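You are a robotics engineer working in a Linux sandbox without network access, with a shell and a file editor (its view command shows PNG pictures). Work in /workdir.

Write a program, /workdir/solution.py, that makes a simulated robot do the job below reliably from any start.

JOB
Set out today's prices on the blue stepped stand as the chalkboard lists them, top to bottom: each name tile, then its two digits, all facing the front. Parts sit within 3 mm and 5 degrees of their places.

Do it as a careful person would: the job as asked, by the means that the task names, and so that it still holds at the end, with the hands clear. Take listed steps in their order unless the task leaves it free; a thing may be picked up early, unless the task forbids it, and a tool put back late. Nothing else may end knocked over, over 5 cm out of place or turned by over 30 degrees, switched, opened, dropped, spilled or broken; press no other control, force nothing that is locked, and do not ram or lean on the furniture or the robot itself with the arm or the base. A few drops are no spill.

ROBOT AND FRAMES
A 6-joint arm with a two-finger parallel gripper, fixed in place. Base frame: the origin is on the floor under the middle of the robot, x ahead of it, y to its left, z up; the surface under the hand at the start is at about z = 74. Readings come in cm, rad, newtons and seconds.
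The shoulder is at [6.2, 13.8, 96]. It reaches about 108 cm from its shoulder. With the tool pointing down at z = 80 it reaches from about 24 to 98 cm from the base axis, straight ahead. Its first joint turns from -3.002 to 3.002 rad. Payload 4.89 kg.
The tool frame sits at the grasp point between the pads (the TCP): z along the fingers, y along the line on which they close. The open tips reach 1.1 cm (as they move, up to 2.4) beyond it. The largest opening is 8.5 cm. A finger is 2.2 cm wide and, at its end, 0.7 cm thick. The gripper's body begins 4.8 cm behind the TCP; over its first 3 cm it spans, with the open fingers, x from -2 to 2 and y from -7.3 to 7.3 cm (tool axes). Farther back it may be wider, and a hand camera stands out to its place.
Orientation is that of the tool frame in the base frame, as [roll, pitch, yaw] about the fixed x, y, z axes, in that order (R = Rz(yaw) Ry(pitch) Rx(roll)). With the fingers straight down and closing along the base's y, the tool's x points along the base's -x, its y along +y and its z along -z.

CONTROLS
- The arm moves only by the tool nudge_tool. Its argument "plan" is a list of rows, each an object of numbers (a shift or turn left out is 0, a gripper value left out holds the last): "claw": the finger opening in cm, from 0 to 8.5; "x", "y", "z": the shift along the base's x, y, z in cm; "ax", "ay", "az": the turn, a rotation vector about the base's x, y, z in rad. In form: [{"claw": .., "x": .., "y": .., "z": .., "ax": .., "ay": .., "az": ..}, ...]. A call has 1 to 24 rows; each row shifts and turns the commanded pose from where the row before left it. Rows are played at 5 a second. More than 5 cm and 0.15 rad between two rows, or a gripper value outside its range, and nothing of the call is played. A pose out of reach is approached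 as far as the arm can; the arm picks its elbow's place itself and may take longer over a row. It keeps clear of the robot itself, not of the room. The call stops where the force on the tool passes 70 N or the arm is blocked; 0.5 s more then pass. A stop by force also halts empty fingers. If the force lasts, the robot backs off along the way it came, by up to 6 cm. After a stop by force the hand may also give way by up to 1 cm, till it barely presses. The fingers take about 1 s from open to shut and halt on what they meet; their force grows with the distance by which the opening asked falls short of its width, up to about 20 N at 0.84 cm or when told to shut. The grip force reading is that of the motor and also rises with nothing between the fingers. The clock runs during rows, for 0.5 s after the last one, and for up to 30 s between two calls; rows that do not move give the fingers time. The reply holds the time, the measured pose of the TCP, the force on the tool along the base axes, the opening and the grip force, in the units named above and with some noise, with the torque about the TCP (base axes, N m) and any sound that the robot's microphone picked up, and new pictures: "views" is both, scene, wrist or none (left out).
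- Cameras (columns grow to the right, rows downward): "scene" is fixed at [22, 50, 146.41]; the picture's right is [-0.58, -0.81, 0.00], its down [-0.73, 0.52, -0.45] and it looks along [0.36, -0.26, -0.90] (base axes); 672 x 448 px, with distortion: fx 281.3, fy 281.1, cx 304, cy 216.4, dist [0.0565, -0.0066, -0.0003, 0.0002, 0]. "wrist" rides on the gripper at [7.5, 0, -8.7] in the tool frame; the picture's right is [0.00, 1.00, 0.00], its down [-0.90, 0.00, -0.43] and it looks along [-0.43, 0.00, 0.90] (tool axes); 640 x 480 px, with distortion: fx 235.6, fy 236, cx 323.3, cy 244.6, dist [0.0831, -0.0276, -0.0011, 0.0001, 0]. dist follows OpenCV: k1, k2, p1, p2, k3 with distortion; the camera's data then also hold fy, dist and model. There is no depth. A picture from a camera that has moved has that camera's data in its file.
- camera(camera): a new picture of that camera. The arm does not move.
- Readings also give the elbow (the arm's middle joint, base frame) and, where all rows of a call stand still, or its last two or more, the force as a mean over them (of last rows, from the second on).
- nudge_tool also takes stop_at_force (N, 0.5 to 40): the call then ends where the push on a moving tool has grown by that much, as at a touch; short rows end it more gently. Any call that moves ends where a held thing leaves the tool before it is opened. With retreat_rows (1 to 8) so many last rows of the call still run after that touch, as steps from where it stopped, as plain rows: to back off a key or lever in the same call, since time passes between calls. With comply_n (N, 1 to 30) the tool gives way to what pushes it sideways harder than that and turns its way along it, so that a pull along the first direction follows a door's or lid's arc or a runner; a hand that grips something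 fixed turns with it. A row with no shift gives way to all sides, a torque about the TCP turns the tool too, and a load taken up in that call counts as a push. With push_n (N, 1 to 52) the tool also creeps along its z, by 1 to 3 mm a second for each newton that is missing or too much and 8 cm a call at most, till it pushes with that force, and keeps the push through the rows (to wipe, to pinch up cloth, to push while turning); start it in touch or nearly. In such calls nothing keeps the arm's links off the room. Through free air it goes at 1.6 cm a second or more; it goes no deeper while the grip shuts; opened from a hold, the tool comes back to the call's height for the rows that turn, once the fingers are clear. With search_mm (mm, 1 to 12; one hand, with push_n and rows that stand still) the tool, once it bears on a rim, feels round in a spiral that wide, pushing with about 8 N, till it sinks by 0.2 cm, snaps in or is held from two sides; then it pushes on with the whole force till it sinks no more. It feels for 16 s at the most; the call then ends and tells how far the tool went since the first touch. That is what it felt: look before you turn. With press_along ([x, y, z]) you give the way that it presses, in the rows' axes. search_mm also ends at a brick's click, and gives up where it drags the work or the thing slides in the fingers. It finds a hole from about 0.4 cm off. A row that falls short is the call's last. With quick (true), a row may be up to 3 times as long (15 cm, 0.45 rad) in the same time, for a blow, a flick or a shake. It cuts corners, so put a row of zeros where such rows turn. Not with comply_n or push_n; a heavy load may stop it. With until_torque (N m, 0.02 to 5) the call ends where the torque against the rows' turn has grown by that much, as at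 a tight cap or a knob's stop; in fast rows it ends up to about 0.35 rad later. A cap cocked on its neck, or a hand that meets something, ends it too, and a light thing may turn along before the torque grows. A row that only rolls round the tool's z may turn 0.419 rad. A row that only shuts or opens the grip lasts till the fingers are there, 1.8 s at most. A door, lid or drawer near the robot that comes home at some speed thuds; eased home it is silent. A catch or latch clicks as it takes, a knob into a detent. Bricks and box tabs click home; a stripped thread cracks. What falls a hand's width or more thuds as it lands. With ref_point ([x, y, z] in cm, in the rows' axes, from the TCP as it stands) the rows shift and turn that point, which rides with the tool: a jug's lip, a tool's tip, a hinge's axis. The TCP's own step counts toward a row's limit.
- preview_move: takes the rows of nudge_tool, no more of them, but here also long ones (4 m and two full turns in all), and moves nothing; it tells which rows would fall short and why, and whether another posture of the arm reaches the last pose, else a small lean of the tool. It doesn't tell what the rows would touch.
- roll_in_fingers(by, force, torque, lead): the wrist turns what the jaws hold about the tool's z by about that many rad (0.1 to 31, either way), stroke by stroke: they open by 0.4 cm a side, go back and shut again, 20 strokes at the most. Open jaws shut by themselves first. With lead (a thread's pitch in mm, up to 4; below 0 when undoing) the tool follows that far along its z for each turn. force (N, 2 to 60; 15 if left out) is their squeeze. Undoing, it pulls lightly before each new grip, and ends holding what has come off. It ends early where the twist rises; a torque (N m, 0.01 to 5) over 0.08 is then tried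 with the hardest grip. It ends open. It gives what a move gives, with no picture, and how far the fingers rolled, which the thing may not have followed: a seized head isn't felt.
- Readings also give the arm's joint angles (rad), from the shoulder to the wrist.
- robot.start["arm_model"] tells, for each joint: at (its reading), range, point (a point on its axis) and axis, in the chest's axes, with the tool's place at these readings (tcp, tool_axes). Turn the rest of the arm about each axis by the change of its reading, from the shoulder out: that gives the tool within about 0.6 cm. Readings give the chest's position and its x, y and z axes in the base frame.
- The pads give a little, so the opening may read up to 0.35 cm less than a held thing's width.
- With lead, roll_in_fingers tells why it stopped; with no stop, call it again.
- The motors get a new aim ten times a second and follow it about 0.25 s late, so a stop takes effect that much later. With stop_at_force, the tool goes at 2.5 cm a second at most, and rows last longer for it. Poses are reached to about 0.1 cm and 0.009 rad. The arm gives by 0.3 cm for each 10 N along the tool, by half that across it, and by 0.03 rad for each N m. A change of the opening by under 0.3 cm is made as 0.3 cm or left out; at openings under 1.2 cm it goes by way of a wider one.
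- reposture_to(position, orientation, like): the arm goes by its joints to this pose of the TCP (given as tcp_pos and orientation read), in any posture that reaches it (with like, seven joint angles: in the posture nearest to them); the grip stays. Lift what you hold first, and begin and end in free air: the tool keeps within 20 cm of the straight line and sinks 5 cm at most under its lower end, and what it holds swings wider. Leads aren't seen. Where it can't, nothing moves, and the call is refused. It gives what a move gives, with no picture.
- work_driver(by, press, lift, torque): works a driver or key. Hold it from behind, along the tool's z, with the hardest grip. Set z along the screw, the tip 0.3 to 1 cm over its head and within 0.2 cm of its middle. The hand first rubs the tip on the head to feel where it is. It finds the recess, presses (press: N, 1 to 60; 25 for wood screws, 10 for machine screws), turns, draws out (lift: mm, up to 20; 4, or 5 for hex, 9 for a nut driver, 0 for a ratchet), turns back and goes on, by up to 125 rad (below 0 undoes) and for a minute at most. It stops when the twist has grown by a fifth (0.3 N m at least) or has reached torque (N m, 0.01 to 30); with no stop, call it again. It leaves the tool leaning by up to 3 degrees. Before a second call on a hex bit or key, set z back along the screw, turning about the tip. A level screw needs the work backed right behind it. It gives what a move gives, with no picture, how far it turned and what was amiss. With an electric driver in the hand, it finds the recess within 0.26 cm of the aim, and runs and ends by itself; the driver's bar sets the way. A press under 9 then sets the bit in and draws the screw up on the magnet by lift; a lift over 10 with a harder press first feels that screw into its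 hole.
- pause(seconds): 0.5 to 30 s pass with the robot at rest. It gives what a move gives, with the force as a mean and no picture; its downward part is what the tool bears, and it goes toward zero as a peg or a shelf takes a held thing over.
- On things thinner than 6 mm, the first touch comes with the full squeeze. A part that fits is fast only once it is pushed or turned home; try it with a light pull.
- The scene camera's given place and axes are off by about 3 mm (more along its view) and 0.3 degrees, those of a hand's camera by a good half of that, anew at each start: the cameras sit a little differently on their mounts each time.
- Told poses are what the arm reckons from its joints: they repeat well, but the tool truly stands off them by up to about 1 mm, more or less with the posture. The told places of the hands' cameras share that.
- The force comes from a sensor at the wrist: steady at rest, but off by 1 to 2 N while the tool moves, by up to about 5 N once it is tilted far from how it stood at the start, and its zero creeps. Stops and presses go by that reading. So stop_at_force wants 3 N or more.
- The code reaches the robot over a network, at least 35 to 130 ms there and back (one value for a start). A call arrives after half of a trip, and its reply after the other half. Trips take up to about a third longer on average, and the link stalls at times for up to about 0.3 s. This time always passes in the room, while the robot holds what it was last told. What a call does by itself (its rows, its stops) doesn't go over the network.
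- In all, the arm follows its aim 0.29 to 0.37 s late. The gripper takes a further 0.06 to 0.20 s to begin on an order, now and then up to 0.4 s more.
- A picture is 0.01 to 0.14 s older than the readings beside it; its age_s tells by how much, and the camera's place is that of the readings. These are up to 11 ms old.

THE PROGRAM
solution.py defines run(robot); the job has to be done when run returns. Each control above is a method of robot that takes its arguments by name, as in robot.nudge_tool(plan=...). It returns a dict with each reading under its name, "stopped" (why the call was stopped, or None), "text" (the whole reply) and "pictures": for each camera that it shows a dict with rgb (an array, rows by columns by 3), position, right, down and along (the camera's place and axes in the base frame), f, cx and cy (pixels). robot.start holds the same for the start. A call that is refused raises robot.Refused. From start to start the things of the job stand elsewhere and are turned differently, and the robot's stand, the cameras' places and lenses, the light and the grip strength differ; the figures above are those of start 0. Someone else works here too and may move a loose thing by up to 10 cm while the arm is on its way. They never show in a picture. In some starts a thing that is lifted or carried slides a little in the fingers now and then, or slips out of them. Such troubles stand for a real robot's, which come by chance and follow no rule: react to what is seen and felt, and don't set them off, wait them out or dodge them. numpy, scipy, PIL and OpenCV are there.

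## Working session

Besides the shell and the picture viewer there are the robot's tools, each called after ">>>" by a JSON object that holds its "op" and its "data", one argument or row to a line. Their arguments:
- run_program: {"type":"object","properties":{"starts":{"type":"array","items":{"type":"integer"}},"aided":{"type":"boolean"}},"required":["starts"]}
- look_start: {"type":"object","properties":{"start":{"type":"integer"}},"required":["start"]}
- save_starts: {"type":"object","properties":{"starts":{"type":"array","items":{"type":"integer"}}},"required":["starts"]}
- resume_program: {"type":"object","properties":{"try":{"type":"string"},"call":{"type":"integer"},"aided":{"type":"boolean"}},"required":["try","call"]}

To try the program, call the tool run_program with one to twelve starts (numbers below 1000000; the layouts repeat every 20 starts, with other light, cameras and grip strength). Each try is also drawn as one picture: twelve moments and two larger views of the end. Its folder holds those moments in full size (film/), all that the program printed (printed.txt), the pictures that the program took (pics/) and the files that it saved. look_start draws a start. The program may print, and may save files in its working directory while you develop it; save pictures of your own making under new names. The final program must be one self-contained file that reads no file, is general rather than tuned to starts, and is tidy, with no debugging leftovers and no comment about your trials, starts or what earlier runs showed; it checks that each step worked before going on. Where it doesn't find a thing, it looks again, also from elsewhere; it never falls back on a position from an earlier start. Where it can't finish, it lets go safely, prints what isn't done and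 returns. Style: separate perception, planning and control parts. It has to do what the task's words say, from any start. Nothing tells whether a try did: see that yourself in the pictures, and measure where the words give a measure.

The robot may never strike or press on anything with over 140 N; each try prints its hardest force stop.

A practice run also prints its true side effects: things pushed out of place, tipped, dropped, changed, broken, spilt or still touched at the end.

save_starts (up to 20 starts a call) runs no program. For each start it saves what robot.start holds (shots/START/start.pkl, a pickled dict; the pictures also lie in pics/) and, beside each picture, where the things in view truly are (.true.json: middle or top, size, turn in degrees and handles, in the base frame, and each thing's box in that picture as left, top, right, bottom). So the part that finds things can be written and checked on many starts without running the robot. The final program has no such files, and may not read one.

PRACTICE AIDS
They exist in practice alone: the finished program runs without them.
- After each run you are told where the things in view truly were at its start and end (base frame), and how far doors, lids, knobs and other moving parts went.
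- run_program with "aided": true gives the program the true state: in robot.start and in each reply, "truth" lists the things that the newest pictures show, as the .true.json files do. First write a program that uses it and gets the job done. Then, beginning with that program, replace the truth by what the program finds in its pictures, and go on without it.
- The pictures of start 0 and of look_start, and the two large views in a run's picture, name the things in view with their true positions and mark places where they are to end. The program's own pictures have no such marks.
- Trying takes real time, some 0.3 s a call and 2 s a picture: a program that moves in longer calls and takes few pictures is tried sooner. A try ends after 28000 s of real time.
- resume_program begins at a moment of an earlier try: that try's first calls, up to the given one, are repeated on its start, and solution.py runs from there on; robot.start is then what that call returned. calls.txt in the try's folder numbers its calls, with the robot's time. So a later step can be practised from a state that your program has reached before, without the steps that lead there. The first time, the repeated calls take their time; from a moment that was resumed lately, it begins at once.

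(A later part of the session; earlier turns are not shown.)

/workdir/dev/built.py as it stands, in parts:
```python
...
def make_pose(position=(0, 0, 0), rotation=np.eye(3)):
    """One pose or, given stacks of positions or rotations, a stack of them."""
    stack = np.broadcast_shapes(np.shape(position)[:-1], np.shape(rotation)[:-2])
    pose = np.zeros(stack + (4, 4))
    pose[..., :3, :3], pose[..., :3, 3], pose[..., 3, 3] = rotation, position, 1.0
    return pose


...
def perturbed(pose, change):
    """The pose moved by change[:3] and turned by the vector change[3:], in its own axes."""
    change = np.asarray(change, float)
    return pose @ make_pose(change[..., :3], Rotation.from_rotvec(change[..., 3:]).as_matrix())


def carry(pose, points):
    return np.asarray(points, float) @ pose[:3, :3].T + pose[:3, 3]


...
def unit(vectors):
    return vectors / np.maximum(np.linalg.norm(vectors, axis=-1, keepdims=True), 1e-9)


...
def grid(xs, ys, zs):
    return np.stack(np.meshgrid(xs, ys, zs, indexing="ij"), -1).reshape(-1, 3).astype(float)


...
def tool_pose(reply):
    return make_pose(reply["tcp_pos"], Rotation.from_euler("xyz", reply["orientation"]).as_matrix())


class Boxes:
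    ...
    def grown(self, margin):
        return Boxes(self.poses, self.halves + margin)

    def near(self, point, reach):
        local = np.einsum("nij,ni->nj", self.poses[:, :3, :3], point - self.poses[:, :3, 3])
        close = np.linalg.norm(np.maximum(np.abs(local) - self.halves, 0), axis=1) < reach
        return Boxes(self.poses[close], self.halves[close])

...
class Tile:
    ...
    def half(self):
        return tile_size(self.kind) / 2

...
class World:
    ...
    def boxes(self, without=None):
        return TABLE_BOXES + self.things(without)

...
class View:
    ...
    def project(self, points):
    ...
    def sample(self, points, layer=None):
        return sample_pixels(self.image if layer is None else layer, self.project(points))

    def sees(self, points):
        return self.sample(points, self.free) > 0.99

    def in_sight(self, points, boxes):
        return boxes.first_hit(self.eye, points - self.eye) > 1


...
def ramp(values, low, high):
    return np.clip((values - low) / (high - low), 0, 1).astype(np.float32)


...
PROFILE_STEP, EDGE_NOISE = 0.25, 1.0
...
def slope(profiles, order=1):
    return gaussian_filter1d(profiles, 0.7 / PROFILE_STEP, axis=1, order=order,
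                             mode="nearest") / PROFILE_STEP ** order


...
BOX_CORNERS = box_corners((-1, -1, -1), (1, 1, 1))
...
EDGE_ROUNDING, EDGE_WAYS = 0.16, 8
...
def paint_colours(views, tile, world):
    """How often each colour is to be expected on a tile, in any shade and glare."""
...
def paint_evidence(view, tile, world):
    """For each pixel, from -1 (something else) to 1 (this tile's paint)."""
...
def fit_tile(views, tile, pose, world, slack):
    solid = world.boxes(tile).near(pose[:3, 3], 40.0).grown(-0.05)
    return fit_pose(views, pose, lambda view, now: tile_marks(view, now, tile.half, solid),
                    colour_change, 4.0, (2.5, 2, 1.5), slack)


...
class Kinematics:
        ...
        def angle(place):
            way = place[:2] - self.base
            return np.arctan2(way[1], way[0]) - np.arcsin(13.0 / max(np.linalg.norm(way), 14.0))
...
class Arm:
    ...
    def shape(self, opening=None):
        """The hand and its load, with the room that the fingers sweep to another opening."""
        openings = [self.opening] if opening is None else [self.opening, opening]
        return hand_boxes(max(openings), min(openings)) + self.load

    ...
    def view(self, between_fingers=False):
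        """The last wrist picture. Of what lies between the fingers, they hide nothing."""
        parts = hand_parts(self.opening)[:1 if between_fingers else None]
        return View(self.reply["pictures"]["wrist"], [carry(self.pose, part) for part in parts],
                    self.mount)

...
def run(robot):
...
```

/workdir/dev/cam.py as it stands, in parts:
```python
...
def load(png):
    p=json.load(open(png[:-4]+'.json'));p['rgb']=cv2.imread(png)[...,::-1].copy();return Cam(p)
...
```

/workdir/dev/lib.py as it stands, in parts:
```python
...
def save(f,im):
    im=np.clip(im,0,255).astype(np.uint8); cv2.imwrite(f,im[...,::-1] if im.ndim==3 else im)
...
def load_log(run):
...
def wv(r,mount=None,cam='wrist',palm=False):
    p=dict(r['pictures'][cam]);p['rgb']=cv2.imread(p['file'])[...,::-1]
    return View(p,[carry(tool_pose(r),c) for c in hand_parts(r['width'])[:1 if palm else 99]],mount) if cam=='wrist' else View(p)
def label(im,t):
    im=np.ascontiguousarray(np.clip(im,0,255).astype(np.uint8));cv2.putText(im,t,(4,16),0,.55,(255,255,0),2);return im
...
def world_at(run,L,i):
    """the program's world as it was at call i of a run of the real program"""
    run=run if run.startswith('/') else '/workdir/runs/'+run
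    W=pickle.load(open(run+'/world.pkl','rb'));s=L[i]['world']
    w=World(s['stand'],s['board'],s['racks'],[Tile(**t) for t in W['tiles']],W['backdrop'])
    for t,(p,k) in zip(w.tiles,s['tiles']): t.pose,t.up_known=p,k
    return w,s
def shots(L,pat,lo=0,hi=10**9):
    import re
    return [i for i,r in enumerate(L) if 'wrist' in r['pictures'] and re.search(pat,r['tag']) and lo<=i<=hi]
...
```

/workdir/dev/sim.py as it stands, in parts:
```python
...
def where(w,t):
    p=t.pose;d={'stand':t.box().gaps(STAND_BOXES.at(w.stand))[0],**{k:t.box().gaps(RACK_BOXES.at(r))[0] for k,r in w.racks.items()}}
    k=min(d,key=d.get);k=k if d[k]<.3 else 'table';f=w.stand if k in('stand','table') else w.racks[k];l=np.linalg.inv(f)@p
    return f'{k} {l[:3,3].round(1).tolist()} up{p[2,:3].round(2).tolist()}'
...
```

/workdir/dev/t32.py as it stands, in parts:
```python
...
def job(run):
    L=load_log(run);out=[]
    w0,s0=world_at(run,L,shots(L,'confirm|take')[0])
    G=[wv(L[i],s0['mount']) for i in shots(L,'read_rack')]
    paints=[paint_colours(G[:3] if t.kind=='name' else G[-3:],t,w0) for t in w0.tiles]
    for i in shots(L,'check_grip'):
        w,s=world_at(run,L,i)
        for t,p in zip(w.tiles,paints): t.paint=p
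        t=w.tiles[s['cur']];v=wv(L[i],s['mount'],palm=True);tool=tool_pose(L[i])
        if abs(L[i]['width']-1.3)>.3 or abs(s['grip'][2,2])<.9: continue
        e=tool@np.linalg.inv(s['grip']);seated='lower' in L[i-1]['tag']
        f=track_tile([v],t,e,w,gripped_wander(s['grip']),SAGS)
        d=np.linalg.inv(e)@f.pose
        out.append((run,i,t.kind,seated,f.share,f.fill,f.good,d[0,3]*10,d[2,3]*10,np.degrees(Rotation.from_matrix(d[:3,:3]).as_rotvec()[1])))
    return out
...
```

View /workdir/dev/m.png

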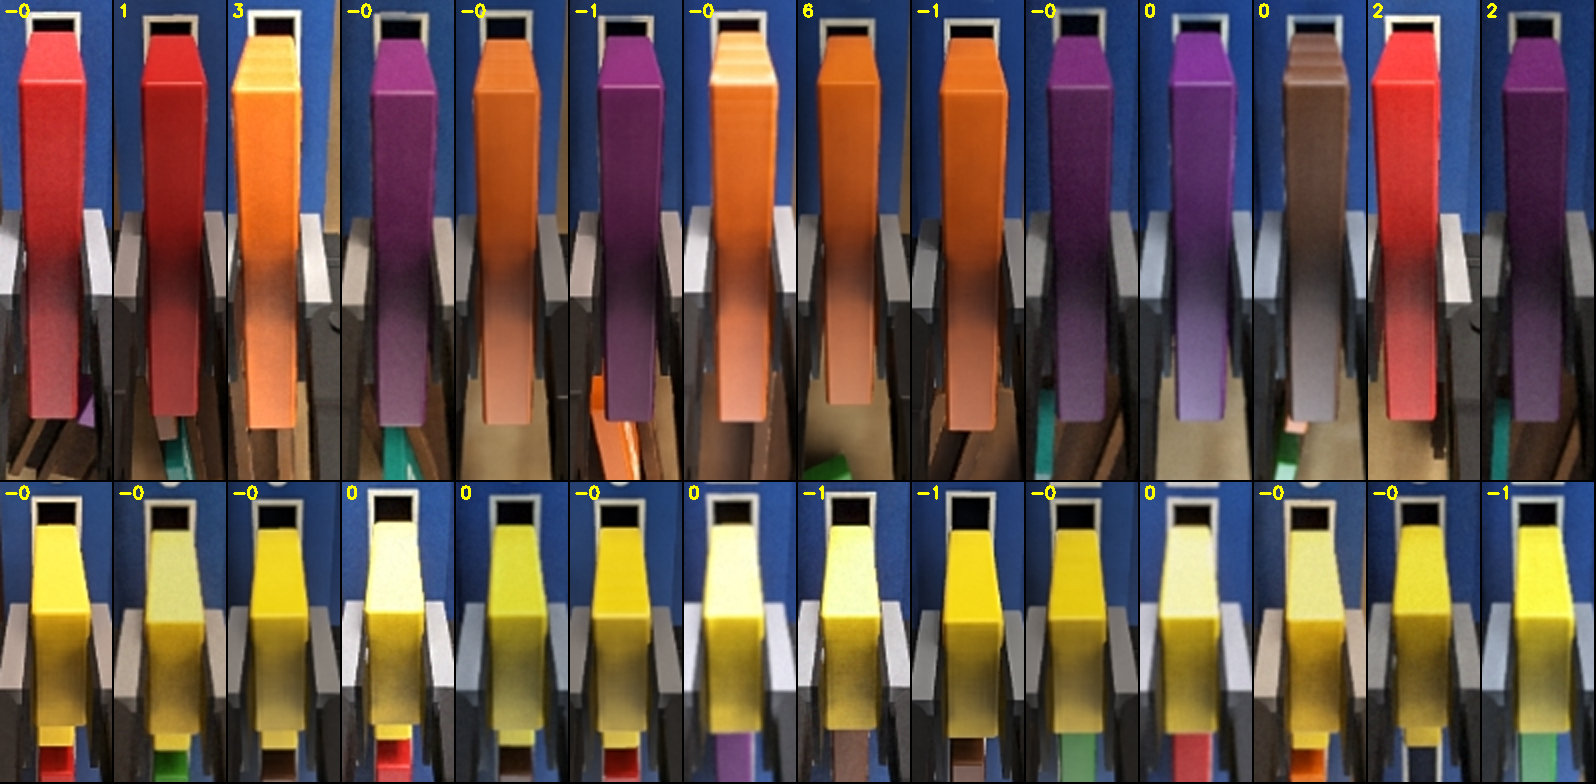

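```bash
cd /workdir/dev; cat > slide.py <<'E'
from lib import *
P=dict(e0=8,w1=.8,w2=1.5,c0=5,c1=20,cw=.5,rw=.7,pr=.5,sl=.05,sa=.01,m=3)
def slid_pose(view, tile, expected, closing, solid):
    """Where a held tile has slid, from its edges that run from pad to pad.

    The camera lies in the plane between the pads, so each such edge is a step in one profile.
    Points of that plane are complex numbers here.
    """
    plane = [(closing + 1) % 3, (closing + 2) % 3]
    eye = complex(*carry(np.linalg.inv(expected), view.eye)[plane])
    step = PROFILE_STEP / view.focal[1]
    bearings = np.arange(-0.9, 0.9, step)

    def in_space(places, across=0.0):
        points = np.zeros(np.shape(places) + (3,))
        points[..., plane], points[..., closing] = np.stack([places.real, places.imag], -1), across
        return carry(expected, points)

    line = eye * (1 - np.exp(1j * bearings))
    profile = np.mean([view.sample(in_space(line, across)) for across in np.linspace(-0.4, 0.4, 9)], 0)
    change = np.linalg.norm(slope(profile[None])[0], axis=1) * view.sees(in_space(line))
    peaks = change * (change >= maximum_filter(change, 5))
    sharp, soft = (np.tanh(gaussian_filter1d(peaks, width) * width * 2.5 / P['e0']) if 0 else
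                   maximum_like(peaks / (peaks + P['e0']), width) for width in (P['w1'] / PROFILE_STEP, P['w2'] / PROFILE_STEP))
    clutter = np.cumsum(ramp(peaks, P['c0'], P['c1']))

    shifts = np.arange(-1.4, 1.41, 0.04)
    slides = grid(shifts, shifts, np.arange(-0.36, 0.361, 0.01))
    corners = grid((-1, 1), (-1, 1), [0])[:, :2] * (tile.half[plane] - EDGE_ROUNDING) @ (1, 1j)
    places = corners * np.exp(1j * slides[:, 2:]) + slides[:, :2] @ [[1], [1j]]
    angles, ranges = np.angle(1 - places / eye), np.abs(places - eye)
    shown = view.in_sight(in_space(corners), solid)
    rows = np.arange(len(slides))
    cells = (angles - bearings[0]) / step
    rounding = EDGE_ROUNDING / ranges / step
    ends = [(cells - rounding).argmin(1), ranges.argmin(1), (cells + rounding).argmax(1)]
    first, ridge, last = (np.round((cells + side * rounding)[rows, corner]).astype(int).clip(60, len(line) - 61)
                          for side, corner in zip((-1, 0, 1), ends))
    score = sharp[first] * shown[ends[0]] + P['rw'] * soft[ridge] + sharp[last] * shown[ends[2]]
    gap = int(P['m'] / PROFILE_STEP)
    inside = [(first + np.where(shown[ends[0]], gap, 4 * gap), ridge - 2*gap), (ridge + 2*gap, last - np.where(shown[ends[2]], gap, 4 * gap))]
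    score -= P['cw'] * sum((clutter[high] - clutter[low]).clip(0) for low, high in inside)
    score -= P['pr'] * np.abs(places - corners).mean(1)
    best = slides[score.argmax()]
    change = np.zeros(6)
    change[plane], change[3 + closing] = best[:2], best[2]
    return perturbed(expected, change), score.max()
def maximum_like(v,width):
    k=np.arange(-int(3*width),int(3*width)+1)
    return np.max([np.roll(v,i)*np.exp(-.5*(i/width)**2) for i in k],0)
def fit_held(v,t,e,w,grip):
    closing=int(np.abs(grip[:3,1]).argmax())
    pose,sc=slid_pose(v,t,e,closing,w.boxes(t).near(e[:3,3],20.).grown(-.05))
    cl=np.arange(3)==closing
    f=fit_tile([v],t,pose,w,np.r_[np.where(cl,.05,P['sl']),np.where(cl,P['sa'],.005)])
    return pose,f,sc
E
cat > t43.py <<'E'
from slide import *
from multiprocessing import Pool
for a in sys.argv[1:]: k,v=a.split('=');P[k]=float(v)
D=pickle.load(open('gripset.pkl','rb'))
def job(run):
    L=load_log(run);out=[];rnd=np.random.default_rng(1)
    for _,i,seated,true,kind in [d for d in D if d[0]==run and d[3] is not None]:
        if seated!=P.get('seated',0): continue
        w,s=world_at(run,L,i);t=w.tiles[s['cur']];v=wv(L[i],s['mount'],palm=True);tool=tool_pose(L[i])
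        side=np.sign(s['grip'][0,0]);g=make_pose((0,0,3.3+(true if seated else 0)),np.diag([side,-side,-1.]))
        if abs(s['grip'][0,3])>.8: continue
        e=tool@np.linalg.inv(g)
        t0=time.process_time();p,f,sc=fit_held(v,t,e,w,g);t0=time.process_time()-t0
        c=np.array([rnd.normal(0,.15),0,rnd.uniform(-.3,.9),0,rnd.normal(0,.08),0])
        p2,f2,_=fit_held(v,t,perturbed(f.pose,c),w,g)
        foot=(0,0,-2.8)
        d=lambda q:(np.linalg.inv(e)@q)
        sag=lambda q:(np.linalg.inv(q)@tool)[2,3]-3.3
        out.append((kind=='name',10*(sag(p)-true),10*(sag(f.pose)-true),10*carry(d(f.pose),foot)[0],np.degrees(d(f.pose)[0,2]),10*np.linalg.norm(carry(f.pose,foot)-carry(f2.pose,foot)),sc,f.share,t0,int(run[:3]),int(run.split('start')[1]),i,10*true))
    return out
if __name__=='__main__':
    R=np.array(sum(Pool(2).map(job,sorted({d[0] for d in D})),[]),float);np.save('/tmp/R.npy',R)
    pc=lambda x:np.percentile(x,[0,5,50,95,100]).round(1).tolist()
    for k in(1,0):
        A=R[R[:,0]==k];print('name' if k else 'digit',len(A),'z1d',pc(A[:,1]),'z',pc(A[:,2]),'footx',pc(A[:,3]),'rot',pc(A[:,4]),'\n   repeat',pc(A[:,5]),(A[:,5]>1.5).sum(),'score',pc(A[:,6]),'share',pc(A[:,7]),'t',A[:,8].mean().round(2))
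    if P.get('v'):
      for r in R[(np.abs(R[:,2])>2.5)|(R[:,5]>2.5)|(np.abs(R[:,3])>2)]: print(r.round(1).tolist())
E
time OMP_NUM_THREADS=1 python t43.py v=1
```

```text
name 85 z1d [-5.3, -2.2, -0.5, 2.3, 9.1] z [-5.3, -2.3, -0.6, 2.2, 9.2] footx [-10.6, -2.3, 0.4, 1.3, 1.8] rot [-1.0, -0.7, -0.4, 1.8, 8.0] 
   repeat [0.0, 0.1, 0.2, 0.7, 7.6] 2 score [1.1, 1.6, 2.1, 2.3, 2.4] share [0.6, 0.6, 0.8, 0.9, 0.9] t 0.14
digit 143 z1d [-3.7, -1.5, -0.4, 0.9, 2.0] z [-3.6, -1.5, -0.4, 0.8, 2.1] footx [-2.3, -0.3, 0.6, 2.2, 6.3] rot [-4.3, -1.7, -0.8, -0.0, 5.5] 
   repeat [0.0, 0.1, 0.6, 3.5, 13.5] 9 score [1.4, 1.6, 2.0, 2.2, 2.2] share [0.5, 0.6, 0.8, 0.8, 0.9] t 0.13
[0.0, 2.0, 2.1, 6.3, -4.2, 0.5, 1.6, 0.7, 0.2, 9.0, 0.0, 57.0, 0.2]
[1.0, 9.1, 9.2, -10.6, 8.0, 0.3, 1.1, 0.7, 0.2, 9.0, 0.0, 100.0, 0.2]
[0.0, 1.3, 1.3, 3.4, -2.8, 1.7, 1.6, 0.7, 0.1, 9.0, 0.0, 209.0, -0.4]
[0.0, 0.4, 0.4, 5.5, -4.3, 0.7, 1.6, 0.7, 0.1, 9.0, 0.0, 250.0, 0.5]
[0.0, -0.2, -0.3, 0.8, -0.9, 11.0, 1.9, 0.8, 0.1, 9.0, 0.0, 272.0, -0.2]
[0.0, 1.1, 1.0, 5.5, -4.3, 0.8, 1.7, 0.5, 0.1, 9.0, 0.0, 309.0, -0.2]
[0.0, -0.9, -0.9, 0.4, -0.0, 3.7, 2.0, 0.6, 0.1, 10.0, 18.0, 301.0, 0.1]
[0.0, -2.2, -2.2, 2.2, -0.8, 0.3, 2.0, 0.8, 0.1, 10.0, 6.0, 120.0, 0.2]
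[0.0, -0.9, -0.9, 2.5, -2.0, 0.3, 2.0, 0.7, 0.1, 10.0, 6.0, 174.0, 0.1]
[0.0, -1.5, -1.4, 2.1, -1.3, 0.9, 2.1, 0.8, 0.1, 10.0, 6.0, 228.0, 0.3]
[0.0, -0.2, -0.2, 0.3, -1.5, 11.5, 2.0, 0.7, 0.1, 11.0, 13.0, 157.0, 0.2]
[0.0, -1.6, -1.6, -2.3, 5.5, 0.3, 1.5, 0.6, 0.2, 11.0, 13.0, 398.0, 7.0]
[0.0, -0.0, -0.0, 0.4, -0.9, 11.0, 1.9, 0.8, 0.1, 11.0, 2.0, 387.0, -0.8]
[0.0, -0.3, -0.3, 0.7, -0.8, 13.5, 1.9, 0.8, 0.1, 11.0, 3.0, 292.0, 0.3]
[1.0, 2.9, 3.0, -4.8, 5.1, 7.6, 1.4, 0.6, 0.1, 11.0, 3.0, 310.0, -0.0]
[0.0, -3.7, -3.6, 1.3, -0.2, 0.1, 2.0, 0.8, 0.1, 11.0, 3.0, 351.0, -0.3]
[0.0, -3.0, -3.0, 1.9, -0.8, 0.2, 2.2, 0.7, 0.1, 13.0, 11.0, 144.0, -0.2]
[0.0, -0.7, -0.7, 2.2, -1.2, 0.8, 2.0, 0.8, 0.1, 13.0, 11.0, 181.0, -0.5]
[1.0, -3.2, -3.1, 0.4, -0.5, 0.2, 2.2, 0.8, 0.1, 13.0, 11.0, 226.0, 2.0]
[1.0, 2.3, 2.2, -3.5, 1.9, 0.4, 1.6, 0.7, 0.1, 13.0, 2.0, 439.0, -0.2]
[1.0, 3.2, 3.2, -4.8, 3.0, 0.0, 1.7, 0.6, 0.1, 13.0, 2.0, 891.0, 3.3]
[1.0, 2.3, 2.2, -2.7, 2.4, 5.5, 1.9, 0.6, 0.2, 13.0, 2.0, 932.0, 1.3]
[0.0, -0.4, -0.4, -0.2, -0.6, 10.1, 1.5, 0.8, 0.1, 13.0, 7.0, 149.0, -0.0]
[1.0, -5.3, -5.3, 0.6, -0.5, 0.1, 1.7, 0.8, 0.1, 13.0, 7.0, 191.0, 5.3]
[0.0, -0.8, -0.7, 0.4, 0.0, 10.1, 1.6, 0.6, 0.1, 13.0, 7.0, 231.0, -0.4]
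[0.0, -2.9, -3.0, 0.7, -0.7, 9.4, 1.6, 0.8, 0.1, 13.0, 7.0, 289.0, 2.5]
[1.0, -4.1, -4.0, -0.0, -0.4, 0.1, 1.8, 0.7, 0.1, 13.0, 7.0, 316.0, 3.3]
[0.0, -1.7, -1.7, 2.2, -1.4, 0.1, 2.0, 0.7, 0.1, 13.0, 8.0, 65.0, 0.5]
[0.0, -0.7, -0.7, 2.2, -2.0, 0.2, 1.9, 0.7, 0.1, 13.0, 8.0, 85.0, 0.3]
[0.0, -0.3, -0.3, 2.0, -1.8, 1.1, 2.0, 0.8, 0.1, 13.0, 8.0, 215.0, -0.1]
[1.0, -3.1, -3.2, 0.5, -0.5, 0.3, 2.3, 0.7, 0.1, 13.0, 8.0, 232.0, 1.9]
real	0m37.348s
user	0m54.106s
sys	0m9.975s
```

```bash
cd /workdir/dev; cat > t44.py <<'E'
from slide import *
ims=[]
for a in sys.argv[1:]:
    r,s_,i=map(int,a.split(':'));run=f'{r:03d}_start{s_}';L=load_log(run)
    w,s=world_at(run,L,i);t=w.tiles[s['cur']];v=wv(L[i],s['mount'],palm=True);tool=tool_pose(L[i])
    side=np.sign(s['grip'][0,0]);g=make_pose((0,0,3.3),np.diag([side,-side,-1.]));e=tool@np.linalg.inv(g)
    p,f,sc=fit_held(v,t,e,w,g)
    k,y0,y1=(3,165,395) if t.kind=='name' else (4,205,377)
    im=np.ascontiguousarray(cv2.resize(v.image[y0:y1,300:350],None,fx=k,fy=k,interpolation=cv2.INTER_CUBIC).clip(0,255).astype(np.uint8))
    for q,col,x in((e,(255,0,0),.75),(f.pose,(0,255,255),-.75)):
        for c in BOX_CORNERS[BOX_CORNERS[:,1]>0]:
            px=(v.project(carry(q,c*(t.half-.05)*(1,0,1)))+.5-(300,y0))*k-.5
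            cv2.line(im,(0 if x>0 else im.shape[1]-30,int(round(px[1]))),(30 if x>0 else im.shape[1],int(round(px[1]))),col,1)
    ims.append(label(im,a))
save('m.png',np.hstack([np.pad(i,((0,692-i.shape[0]),(0,3),(0,0))) for i in ims]))
E
python t44.py 9:0:57 9:0:100 9:0:250 11:13:398 11:3:310 11:3:351 13:2:891 13:7:191 13:11:144
```

```text
(no output)
```

View /workdir/dev/m.png

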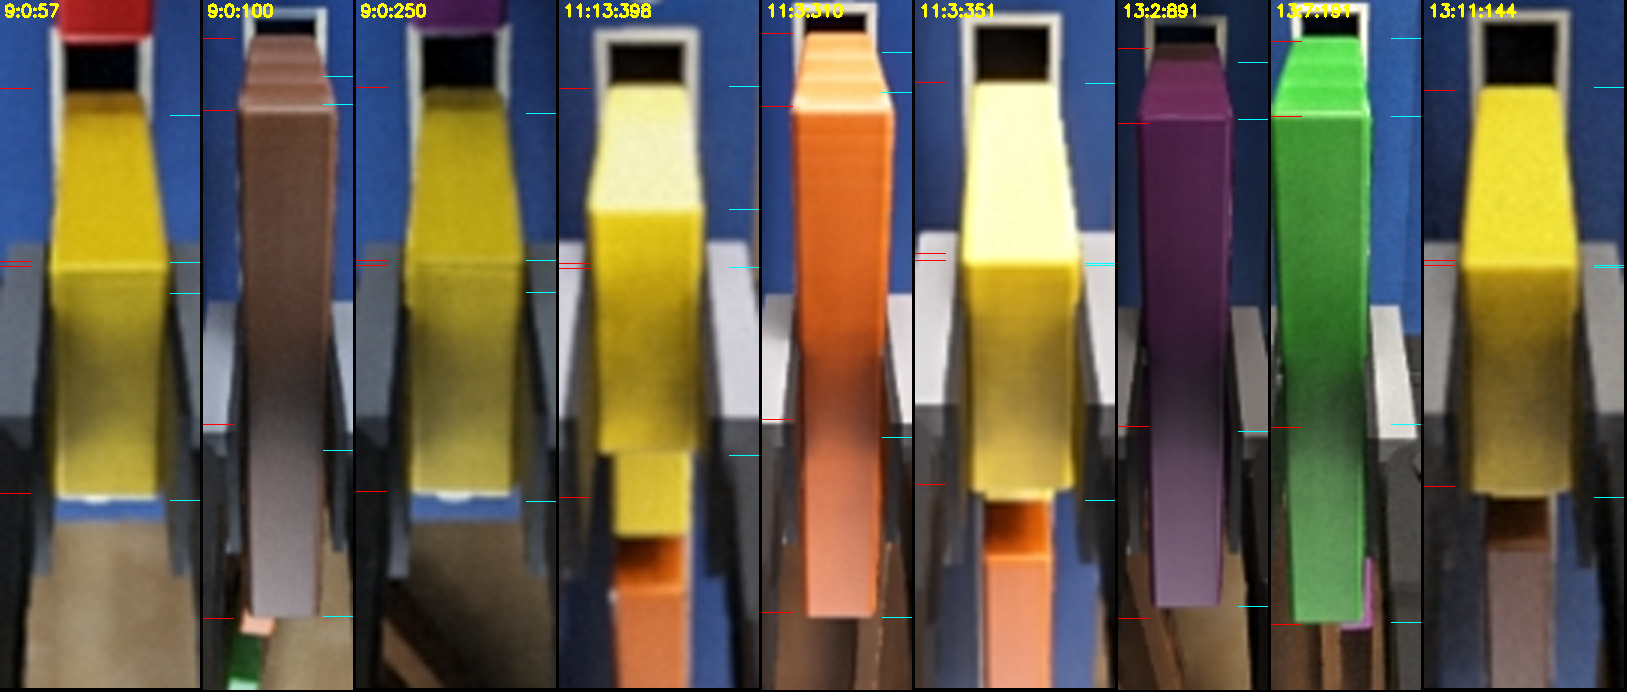

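```bash
cd /workdir/dev; cat > slide.py <<'E'
from lib import *
P=dict(e0=12,w1=.8,w2=1.5,c0=5,c1=20,cw=.5,rw=.7,pr=.3,p0=.25,sl=.1,sa=.02,m=3,pw=.03,cg=.3)
def slid_pose(view, tile, expected, closing, world):
    plane = [(closing + 1) % 3, (closing + 2) % 3]
    eye = complex(*carry(np.linalg.inv(expected), view.eye)[plane])
    step = PROFILE_STEP / view.focal[1]
    bearings = np.arange(-0.9, 0.9, step)

    def in_space(places, across=0.0):
        points = np.zeros(np.shape(places) + (3,))
        points[..., plane], points[..., closing] = np.stack([places.real, places.imag], -1), across
        return carry(expected, points)

    line = eye * (1 - np.exp(1j * bearings))
    band = np.array([in_space(line, across) for across in np.linspace(-0.4, 0.4, 9)])
    profile = view.sample(band).mean(0)
    paint = view.sample(band, paint_evidence(view, tile, world)*view.free).mean(0)
    slopes = slope(profile[None])[0] * view.sees(band[4])[:, None]
    change = np.linalg.norm(slopes, axis=1)
    hue = np.linalg.norm(np.cross(slopes, unit(profile)), axis=1)
    top = change >= maximum_filter(change, 5)
    peaks = change * top
    sharp, soft = (maximum_like(peaks / (peaks + P['e0']), width) for width in (P['w1'] / PROFILE_STEP, P['w2'] / PROFILE_STEP))
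    clutter = np.cumsum(ramp((P['cg'] * change + hue) * top, P['c0'], P['c1']))
    painted = np.cumsum(paint) * PROFILE_STEP

    shifts = np.arange(-1.4, 1.41, 0.04)
    slides = grid(shifts, shifts, np.arange(-0.36, 0.361, 0.01))
    corners = grid((-1, 1), (-1, 1), [0])[:, :2] * (tile.half[plane] - EDGE_ROUNDING) @ (1, 1j)
    places = corners * np.exp(1j * slides[:, 2:]) + slides[:, :2] @ [[1], [1j]]
    angles, ranges = np.angle(1 - places / eye), np.abs(places - eye)
    shown = view.in_sight(in_space(corners), world.boxes(tile).grown(-.05))
    rows = np.arange(len(slides))
    cells = (angles - bearings[0]) / step
    rounding = EDGE_ROUNDING / ranges / step
    ends = [(cells - rounding).argmin(1), ranges.argmin(1), (cells + rounding).argmax(1)]
    first, ridge, last = (np.round((cells + side * rounding)[rows, corner]).astype(int).clip(60, len(line) - 61)
                          for side, corner in zip((-1, 0, 1), ends))
    score = sharp[first] * shown[ends[0]] + P['rw'] * soft[ridge] + sharp[last] * shown[ends[2]]
    gap = int(P['m'] / PROFILE_STEP)
    inside = [(first + np.where(shown[ends[0]], gap, 4 * gap), ridge - 2*gap), (ridge + 2*gap, last - np.where(shown[ends[2]], gap, 4 * gap))]
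    score -= P['cw'] * sum((clutter[high] - clutter[low]).clip(0) for low, high in inside)
    score += P['pw'] * PROFILE_STEP * ((painted[first]-painted[first-40]).clip(0)*shown[ends[0]] + (painted[last+40]-painted[last]).clip(0)*shown[ends[2]]*P.get('pl',1)) * -4
    d = np.abs(places - corners).mean(1)
    score -= P['pr'] * d + P['p0'] * ramp(d, .1, .3)
    best = slides[score.argmax()]
    change = np.zeros(6)
    change[plane], change[3 + closing] = best[:2], best[2]
    return perturbed(expected, change), score.max()
def maximum_like(v,width):
    k=np.arange(-int(3*width),int(3*width)+1)
    return np.max([np.roll(v,i)*np.exp(-.5*(i/width)**2) for i in k],0)
def fit_held(v,t,e,w,grip):
    closing=int(np.abs(grip[:3,1]).argmax())
    pose,sc=slid_pose(v,t,e,closing,w)
    cl=np.arange(3)==closing
    f=fit_tile([v],t,pose,w,np.r_[np.where(cl,.05,P['sl']),np.where(cl,P['sa'],.005)])
    return pose,f,sc
E
python - <<'E'
s=open('t43.py').read()
s=s.replace("    for _,i,seated","""    w0,s0=world_at(run,L,shots(L,'confirm|take')[0])
    G=[wv(L[i],s0['mount']) for i in shots(L,'read_rack')]
    paints=[paint_colours(G[:3] if t.kind=='name' else G[-3:],t,w0) for t in w0.tiles]
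    for _,i,seated""").replace("        side=","        for q,p in zip(w.tiles,paints): q.paint=p\n        side=")
s=s.replace("        if seated!=","        if (run,i) in(('013_start11',226),('013_start7',191),('013_start7',289),('013_start7',316),('013_start8',232)): continue\n        if seated!=")
s=s.replace("(np.abs(R[:,2])>2.5)|(R[:,5]>2.5)|(np.abs(R[:,3])>2)","(np.abs(R[:,2])>2.5)|(R[:,5]>2.5)|(np.abs(R[:,3])>2.5)")
open('t43.py','w').write(s)
E
export OMP_NUM_THREADS=1; python t43.py v=1;python t43.py pw=0 ;python t43.py pw=.06 pl=0 p0=.15
```

```text
name 81 z1d [-1.9, -1.6, -0.4, 0.6, 8.2] z [-2.3, -1.8, -0.7, 0.5, 8.3] footx [-11.1, -0.5, 0.5, 1.4, 1.8] rot [-1.1, -1.0, -0.5, 0.5, 8.0] 
   repeat [0.0, 0.0, 0.1, 0.5, 6.8] 1 score [0.8, 1.5, 2.0, 2.2, 2.4] share [0.5, 0.7, 0.8, 0.9, 0.9] t 0.16
digit 142 z1d [-19.4, -1.5, -0.4, 0.5, 1.0] z [-19.1, -1.6, -0.4, 0.5, 1.2] footx [-2.3, -0.3, 0.6, 2.0, 7.1] rot [-2.2, -1.6, -0.9, 0.5, 5.2] 
   repeat [0.0, 0.1, 0.6, 13.4, 15.9] 45 score [1.0, 1.6, 2.0, 2.2, 2.3] share [0.6, 0.7, 0.8, 0.8, 0.9] t 0.16
[0.0, 0.4, 0.3, 0.3, -1.1, 11.5, 1.8, 0.7, 0.2, 9.0, 0.0, 79.0, -0.4]
[0.0, 0.3, 0.4, 0.5, 0.3, 5.0, 1.6, 0.8, 0.2, 9.0, 0.0, 250.0, 0.5]
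[0.0, -0.2, -0.2, 0.9, -1.1, 10.7, 1.7, 0.8, 0.2, 9.0, 0.0, 272.0, -0.2]
[0.0, 0.6, 0.7, 0.0, 0.5, 4.3, 1.7, 0.8, 0.2, 9.0, 0.0, 309.0, -0.2]
[0.0, -0.7, -0.5, 0.5, -0.4, 11.2, 1.8, 0.8, 0.2, 9.0, 0.0, 331.0, -0.1]
[0.0, -0.0, 0.0, 0.0, -1.2, 10.3, 2.0, 0.8, 0.2, 10.0, 18.0, 189.0, -0.4]
[0.0, -0.9, -0.8, 0.4, -0.6, 3.9, 2.2, 0.8, 0.1, 10.0, 18.0, 301.0, 0.1]
[0.0, 0.2, 0.3, 0.5, -0.3, 9.5, 2.1, 0.7, 0.1, 10.0, 4.0, 257.0, -1.0]
[0.0, -0.6, -0.8, 0.7, -1.0, 13.4, 1.8, 0.7, 0.2, 10.0, 6.0, 71.0, -0.2]
[0.0, -0.9, -0.9, 2.5, -2.0, 1.2, 2.0, 0.7, 0.2, 10.0, 6.0, 174.0, 0.1]
[0.0, 0.2, 0.5, 0.5, -1.5, 12.5, 1.9, 0.8, 0.2, 10.0, 6.0, 195.0, -0.2]
[0.0, 0.2, 0.3, 1.2, -1.4, 14.2, 1.8, 0.7, 0.1, 10.0, 6.0, 312.0, -0.6]
[0.0, -0.4, -0.7, 0.8, -1.2, 10.3, 1.9, 0.8, 0.1, 11.0, 1.0, 176.0, -0.4]
[0.0, 0.4, 0.4, 0.4, -1.1, 10.8, 1.9, 0.8, 0.1, 11.0, 1.0, 223.0, 0.0]
[0.0, -0.3, -0.3, 1.3, -1.7, 13.0, 1.8, 0.7, 0.2, 11.0, 1.0, 279.0, -0.1]
[0.0, -14.1, -13.9, 6.4, 2.0, 0.1, 1.5, 0.6, 0.2, 11.0, 11.0, 132.0, 0.2]
[0.0, -0.6, -0.5, 0.9, -1.4, 14.6, 1.7, 0.8, 0.2, 11.0, 11.0, 197.0, 0.2]
[0.0, -0.1, -0.2, 0.9, -0.9, 13.7, 1.7, 0.8, 0.2, 11.0, 11.0, 259.0, -0.3]
[0.0, -0.6, -0.5, 1.1, -1.1, 11.6, 1.9, 0.8, 0.1, 11.0, 11.0, 311.0, 0.2]
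[0.0, -0.2, -0.2, 0.3, -1.6, 11.5, 1.8, 0.7, 0.2, 11.0, 13.0, 157.0, 0.2]
[0.0, -0.2, -0.2, 1.4, -1.5, 12.7, 1.6, 0.7, 0.1, 11.0, 13.0, 214.0, -0.2]
[0.0, -8.5, -8.2, 3.2, 1.1, 0.1, 1.8, 0.6, 0.1, 11.0, 13.0, 280.0, 2.4]
[0.0, 0.5, 0.4, 0.5, -1.4, 2.6, 1.6, 0.6, 0.2, 11.0, 13.0, 339.0, -0.1]
[0.0, -0.6, -0.6, 0.3, -1.0, 10.4, 1.8, 0.8, 0.1, 11.0, 2.0, 75.0, 0.2]
[0.0, 0.0, -0.1, 0.7, -0.9, 11.5, 1.7, 0.7, 0.1, 11.0, 2.0, 253.0, -0.0]
[0.0, 0.1, -0.1, 1.3, -0.8, 12.8, 1.6, 0.7, 0.1, 11.0, 2.0, 310.0, -0.5]
[0.0, -10.2, -10.1, 4.0, 1.4, 1.4, 1.7, 0.7, 0.2, 11.0, 2.0, 387.0, -0.8]
[0.0, -19.4, -19.1, 7.1, 2.6, 0.2, 1.3, 0.6, 0.1, 11.0, 3.0, 235.0, 4.9]
[0.0, -0.3, -0.1, 0.7, -1.0, 13.7, 1.6, 0.8, 0.2, 11.0, 3.0, 292.0, 0.3]
[1.0, 8.2, 8.3, -11.1, 8.0, 0.2, 1.3, 0.5, 0.2, 11.0, 3.0, 310.0, -0.0]
[0.0, 0.7, 0.6, -0.2, -1.3, 4.4, 2.1, 0.8, 0.2, 11.0, 3.0, 351.0, -0.3]
[0.0, 0.1, 0.3, -0.1, -1.1, 11.2, 1.9, 0.8, 0.2, 11.0, 5.0, 178.0, -0.5]
[0.0, 0.2, 0.3, -0.4, -0.6, 10.0, 1.9, 0.7, 0.2, 11.0, 5.0, 242.0, 0.2]
[0.0, 1.0, 1.2, -0.7, -0.7, 11.3, 1.9, 0.8, 0.2, 11.0, 5.0, 293.0, -0.2]
[0.0, 0.0, 0.0, 1.1, -1.1, 12.3, 1.7, 0.7, 0.2, 13.0, 11.0, 71.0, -0.0]
[0.0, -3.0, -2.9, 1.9, -0.8, 0.5, 1.9, 0.7, 0.1, 13.0, 11.0, 144.0, -0.2]
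[0.0, -0.2, -0.2, -0.1, -0.9, 13.1, 1.8, 0.8, 0.2, 13.0, 11.0, 200.0, 0.6]
[0.0, 0.9, 0.6, 0.5, -1.0, 12.0, 1.7, 0.7, 0.2, 13.0, 11.0, 311.0, -0.9]
[0.0, 0.0, 0.1, 1.1, -1.1, 12.9, 1.7, 0.8, 0.2, 13.0, 11.0, 379.0, 0.4]
[0.0, -0.4, -0.5, 1.4, -1.2, 11.9, 1.8, 0.8, 0.1, 13.0, 2.0, 79.0, -0.4]
[0.0, -0.1, 0.1, 0.6, -0.7, 13.4, 1.7, 0.8, 0.2, 13.0, 2.0, 215.0, -0.3]
[0.0, 0.6, 0.6, 0.8, -1.1, 14.5, 1.7, 0.7, 0.2, 13.0, 2.0, 399.0, 0.2]
[1.0, -1.3, -1.2, 0.4, -0.4, 6.8, 1.5, 0.8, 0.2, 13.0, 2.0, 891.0, 3.3]
[0.0, -0.4, -0.3, -0.2, -0.7, 10.1, 1.7, 0.8, 0.1, 13.0, 7.0, 149.0, -0.0]
[0.0, -0.4, -0.1, 0.2, -0.7, 11.0, 1.7, 0.8, 0.1, 13.0, 7.0, 231.0, -0.4]
[0.0, -0.9, -0.9, 0.6, -1.0, 15.9, 1.5, 0.7, 0.1, 13.0, 7.0, 353.0, 3.3]
[0.0, -0.3, -0.3, 2.0, -1.8, 11.7, 1.8, 0.8, 0.2, 13.0, 8.0, 215.0, -0.1]
[0.0, 0.0, -0.1, 1.6, -1.5, 14.2, 1.8, 0.7, 0.2, 13.0, 8.0, 276.0, -0.4]
[0.0, -0.2, -0.2, 1.5, -1.7, 12.8, 1.8, 0.7, 0.2, 13.0, 8.0, 328.0, 0.2]
name 81 z1d [-1.9, -1.6, -0.4, 1.0, 11.9] z [-2.3, -1.8, -0.7, 0.6, 11.7] footx [-13.3, -0.5, 0.5, 1.4, 1.8] rot [-1.1, -1.0, -0.5, 0.5, 10.2] 
   repeat [0.0, 0.0, 0.1, 0.5, 6.8] 1 score [1.1, 1.5, 2.0, 2.2, 2.4] share [0.5, 0.7, 0.8, 0.9, 0.9] t 0.17
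digit 142 z1d [-8.5, -1.2, -0.4, 0.6, 1.0] z [-8.2, -1.2, -0.4, 0.6, 1.2] footx [-2.3, -0.3, 0.6, 2.0, 3.2] rot [-2.2, -1.6, -0.9, -0.2, 5.2] 
   repeat [0.0, 0.1, 0.4, 12.8, 14.6] 36 score [1.3, 1.8, 2.0, 2.2, 2.3] share [0.6, 0.7, 0.8, 0.8, 0.9] t 0.16
name 81 z1d [-1.9, -1.6, -0.5, 0.6, 8.2] z [-2.3, -1.8, -0.7, 0.5, 8.3] footx [-11.1, -0.5, 0.5, 1.4, 1.8] rot [-1.1, -0.9, -0.5, 0.5, 8.0] 
   repeat [0.0, 0.0, 0.1, 0.4, 6.8] 1 score [0.9, 1.5, 2.0, 2.2, 2.4] share [0.5, 0.7, 0.8, 0.9, 0.9] t 0.16
digit 142 z1d [-8.5, -1.5, -0.4, 0.6, 1.2] z [-8.2, -1.4, -0.4, 0.5, 1.2] footx [-2.3, -0.3, 0.6, 2.0, 3.2] rot [-2.2, -1.6, -0.9, -0.2, 5.2] 
   repeat [0.0, 0.1, 0.5, 12.7, 14.6] 36 score [1.3, 1.8, 2.1, 2.2, 2.3] share [0.6, 0.7, 0.8, 0.8, 0.9] t 0.16
```

```bash
cd /workdir/dev; python - <<'E'
s=open('slide.py').read()
s=s.replace("    painted = np.cumsum","    clutter2 = np.cumsum(ramp(peaks, P['d0'], P['d1']))\n    painted = np.cumsum")
s=s.replace("    score -= P['cw'] * sum((clutter[high] - clutter[low]).clip(0) for low, high in inside)","""    cl = (clutter2, clutter) if flip else (clutter, clutter2)
    score -= P['cw'] * sum((c[high] - c[low]).clip(0) for c,(low, high) in zip(cl,inside))""")
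s=s.replace("    shifts = np.arange","    flip = view.project(band[4][0])[1] > view.project(band[4][-1])[1]\n    shifts = np.arange")
s=s.replace("cg=.3)","cg=.3,d0=3,d1=10,up=.5)").replace("pw=.03","pw=0")
s=s.replace("    best = slides","    score -= P['up'] * (slides[:,:2] @ expected[2,plane]).clip(0)\n    best = slides")
open('slide.py','w').write(s)
E
export OMP_NUM_THREADS=1; python t43.py v=1;python t43.py cg=0 c0=8 ;python t43.py cg=0 c0=8 cw=.8 p0=.15
```

```text
name 81 z1d [-1.9, -1.6, -0.4, 1.0, 11.9] z [-2.3, -1.8, -0.7, 0.6, 11.7] footx [-13.3, -0.5, 0.5, 1.4, 1.8] rot [-1.1, -0.9, -0.5, 0.5, 10.2] 
   repeat [0.0, 0.0, 0.1, 0.4, 6.8] 1 score [0.3, 0.6, 1.6, 1.9, 2.0] share [0.5, 0.7, 0.8, 0.9, 0.9] t 0.17
digit 142 z1d [-1.6, -1.0, -0.2, 0.9, 13.5] z [-1.6, -1.1, -0.2, 1.0, 13.3] footx [-3.6, -0.4, 0.5, 2.0, 5.3] rot [-13.9, -1.7, -1.0, 0.5, 19.1] 
   repeat [0.0, 0.1, 0.4, 4.4, 13.2] 16 score [-0.2, 0.2, 1.0, 1.4, 1.5] share [0.4, 0.6, 0.8, 0.8, 0.9] t 0.17
[0.0, 0.3, 0.4, 0.5, 0.3, 5.0, 0.5, 0.8, 0.2, 9.0, 0.0, 250.0, 0.5]
[0.0, 0.6, 0.7, 0.0, 0.5, 4.3, 0.8, 0.8, 0.2, 9.0, 0.0, 309.0, -0.2]
[0.0, 6.0, 5.9, -0.0, -13.9, 11.6, -0.2, 0.7, 0.2, 10.0, 18.0, 247.0, 5.0]
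[0.0, 6.2, 6.2, 4.2, 13.4, 5.3, 0.2, 0.4, 0.2, 10.0, 18.0, 281.0, -0.0]
[0.0, -0.9, -0.8, 0.4, -0.6, 3.9, 0.4, 0.8, 0.1, 10.0, 18.0, 301.0, 0.1]
[0.0, -0.9, -0.9, 2.5, -2.0, 1.2, 1.0, 0.7, 0.2, 10.0, 6.0, 174.0, 0.1]
[0.0, 13.5, 13.3, -3.6, -5.1, 0.9, 0.4, 0.5, 0.2, 11.0, 1.0, 279.0, -0.1]
[0.0, 0.5, 0.4, 0.5, -1.4, 2.6, 0.6, 0.6, 0.2, 11.0, 13.0, 339.0, -0.1]
[1.0, 8.6, 8.4, -11.1, 7.5, 0.4, 0.3, 0.5, 0.2, 11.0, 3.0, 310.0, -0.0]
[0.0, 0.7, 0.6, -0.2, -1.3, 4.4, 0.8, 0.8, 0.2, 11.0, 3.0, 351.0, -0.3]
[1.0, -1.3, -1.2, 0.4, -0.4, 6.8, 1.3, 0.8, 0.2, 13.0, 2.0, 891.0, 3.3]
[1.0, 11.9, 11.7, -13.3, 10.2, 0.1, 0.3, 0.5, 0.2, 13.0, 7.0, 52.0, 1.7]
[0.0, 9.7, 9.7, 2.5, 13.7, 10.9, 0.1, 0.5, 0.1, 13.0, 7.0, 149.0, -0.0]
[0.0, -0.2, -0.2, 0.4, -1.7, 13.2, 0.0, 0.7, 0.1, 13.0, 7.0, 271.0, 0.6]
[0.0, 11.3, 11.4, 5.3, 10.9, 9.3, -0.1, 0.4, 0.2, 13.0, 7.0, 337.0, -0.5]
[0.0, 0.8, 0.8, 4.3, 19.1, 7.2, -0.0, 0.5, 0.1, 13.0, 7.0, 353.0, 3.3]
name 81 z1d [-4.3, -1.7, -0.5, 0.6, 2.2] z [-4.2, -2.0, -0.8, 0.4, 2.1] footx [-0.6, -0.3, 0.5, 1.6, 4.6] rot [-2.9, -1.1, -0.5, 0.5, 0.7] 
   repeat [0.0, 0.0, 0.2, 7.4, 9.4] 20 score [0.6, 0.9, 1.6, 1.9, 2.1] share [0.6, 0.7, 0.8, 0.9, 0.9] t 0.16
digit 142 z1d [-1.5, -0.9, -0.2, 6.0, 11.2] z [-1.4, -1.0, -0.2, 5.9, 11.3] footx [-0.7, -0.3, 0.6, 6.1, 10.9] rot [-15.4, -10.1, -1.0, 0.3, 19.1] 
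   repeat [0.0, 0.1, 0.6, 12.5, 23.6] 39 score [-0.1, 0.2, 1.0, 1.4, 1.5] share [0.3, 0.6, 0.8, 0.8, 0.9] t 0.16
name 81 z1d [-4.3, -1.7, -0.5, 0.6, 2.5] z [-4.2, -2.0, -0.8, 0.5, 2.7] footx [-4.4, -0.3, 0.5, 1.7, 4.6] rot [-2.9, -1.1, -0.5, 0.5, 2.4] 
   repeat [0.0, 0.0, 0.2, 7.7, 9.4] 19 score [-0.1, 0.2, 1.4, 1.8, 2.0] share [0.6, 0.7, 0.8, 0.9, 0.9] t 0.17
digit 142 z1d [-1.5, -0.9, 0.6, 11.1, 14.0] z [-1.4, -0.9, 0.6, 11.0, 14.0] footx [-6.3, -0.5, 1.1, 11.4, 16.3] rot [-16.1, -14.4, -1.3, 12.4, 20.4] 
   repeat [0.0, 0.1, 1.0, 14.4, 23.6] 64 score [-0.8, -0.5, 0.5, 1.0, 1.2] share [0.2, 0.5, 0.7, 0.8, 0.9] t 0.16
```

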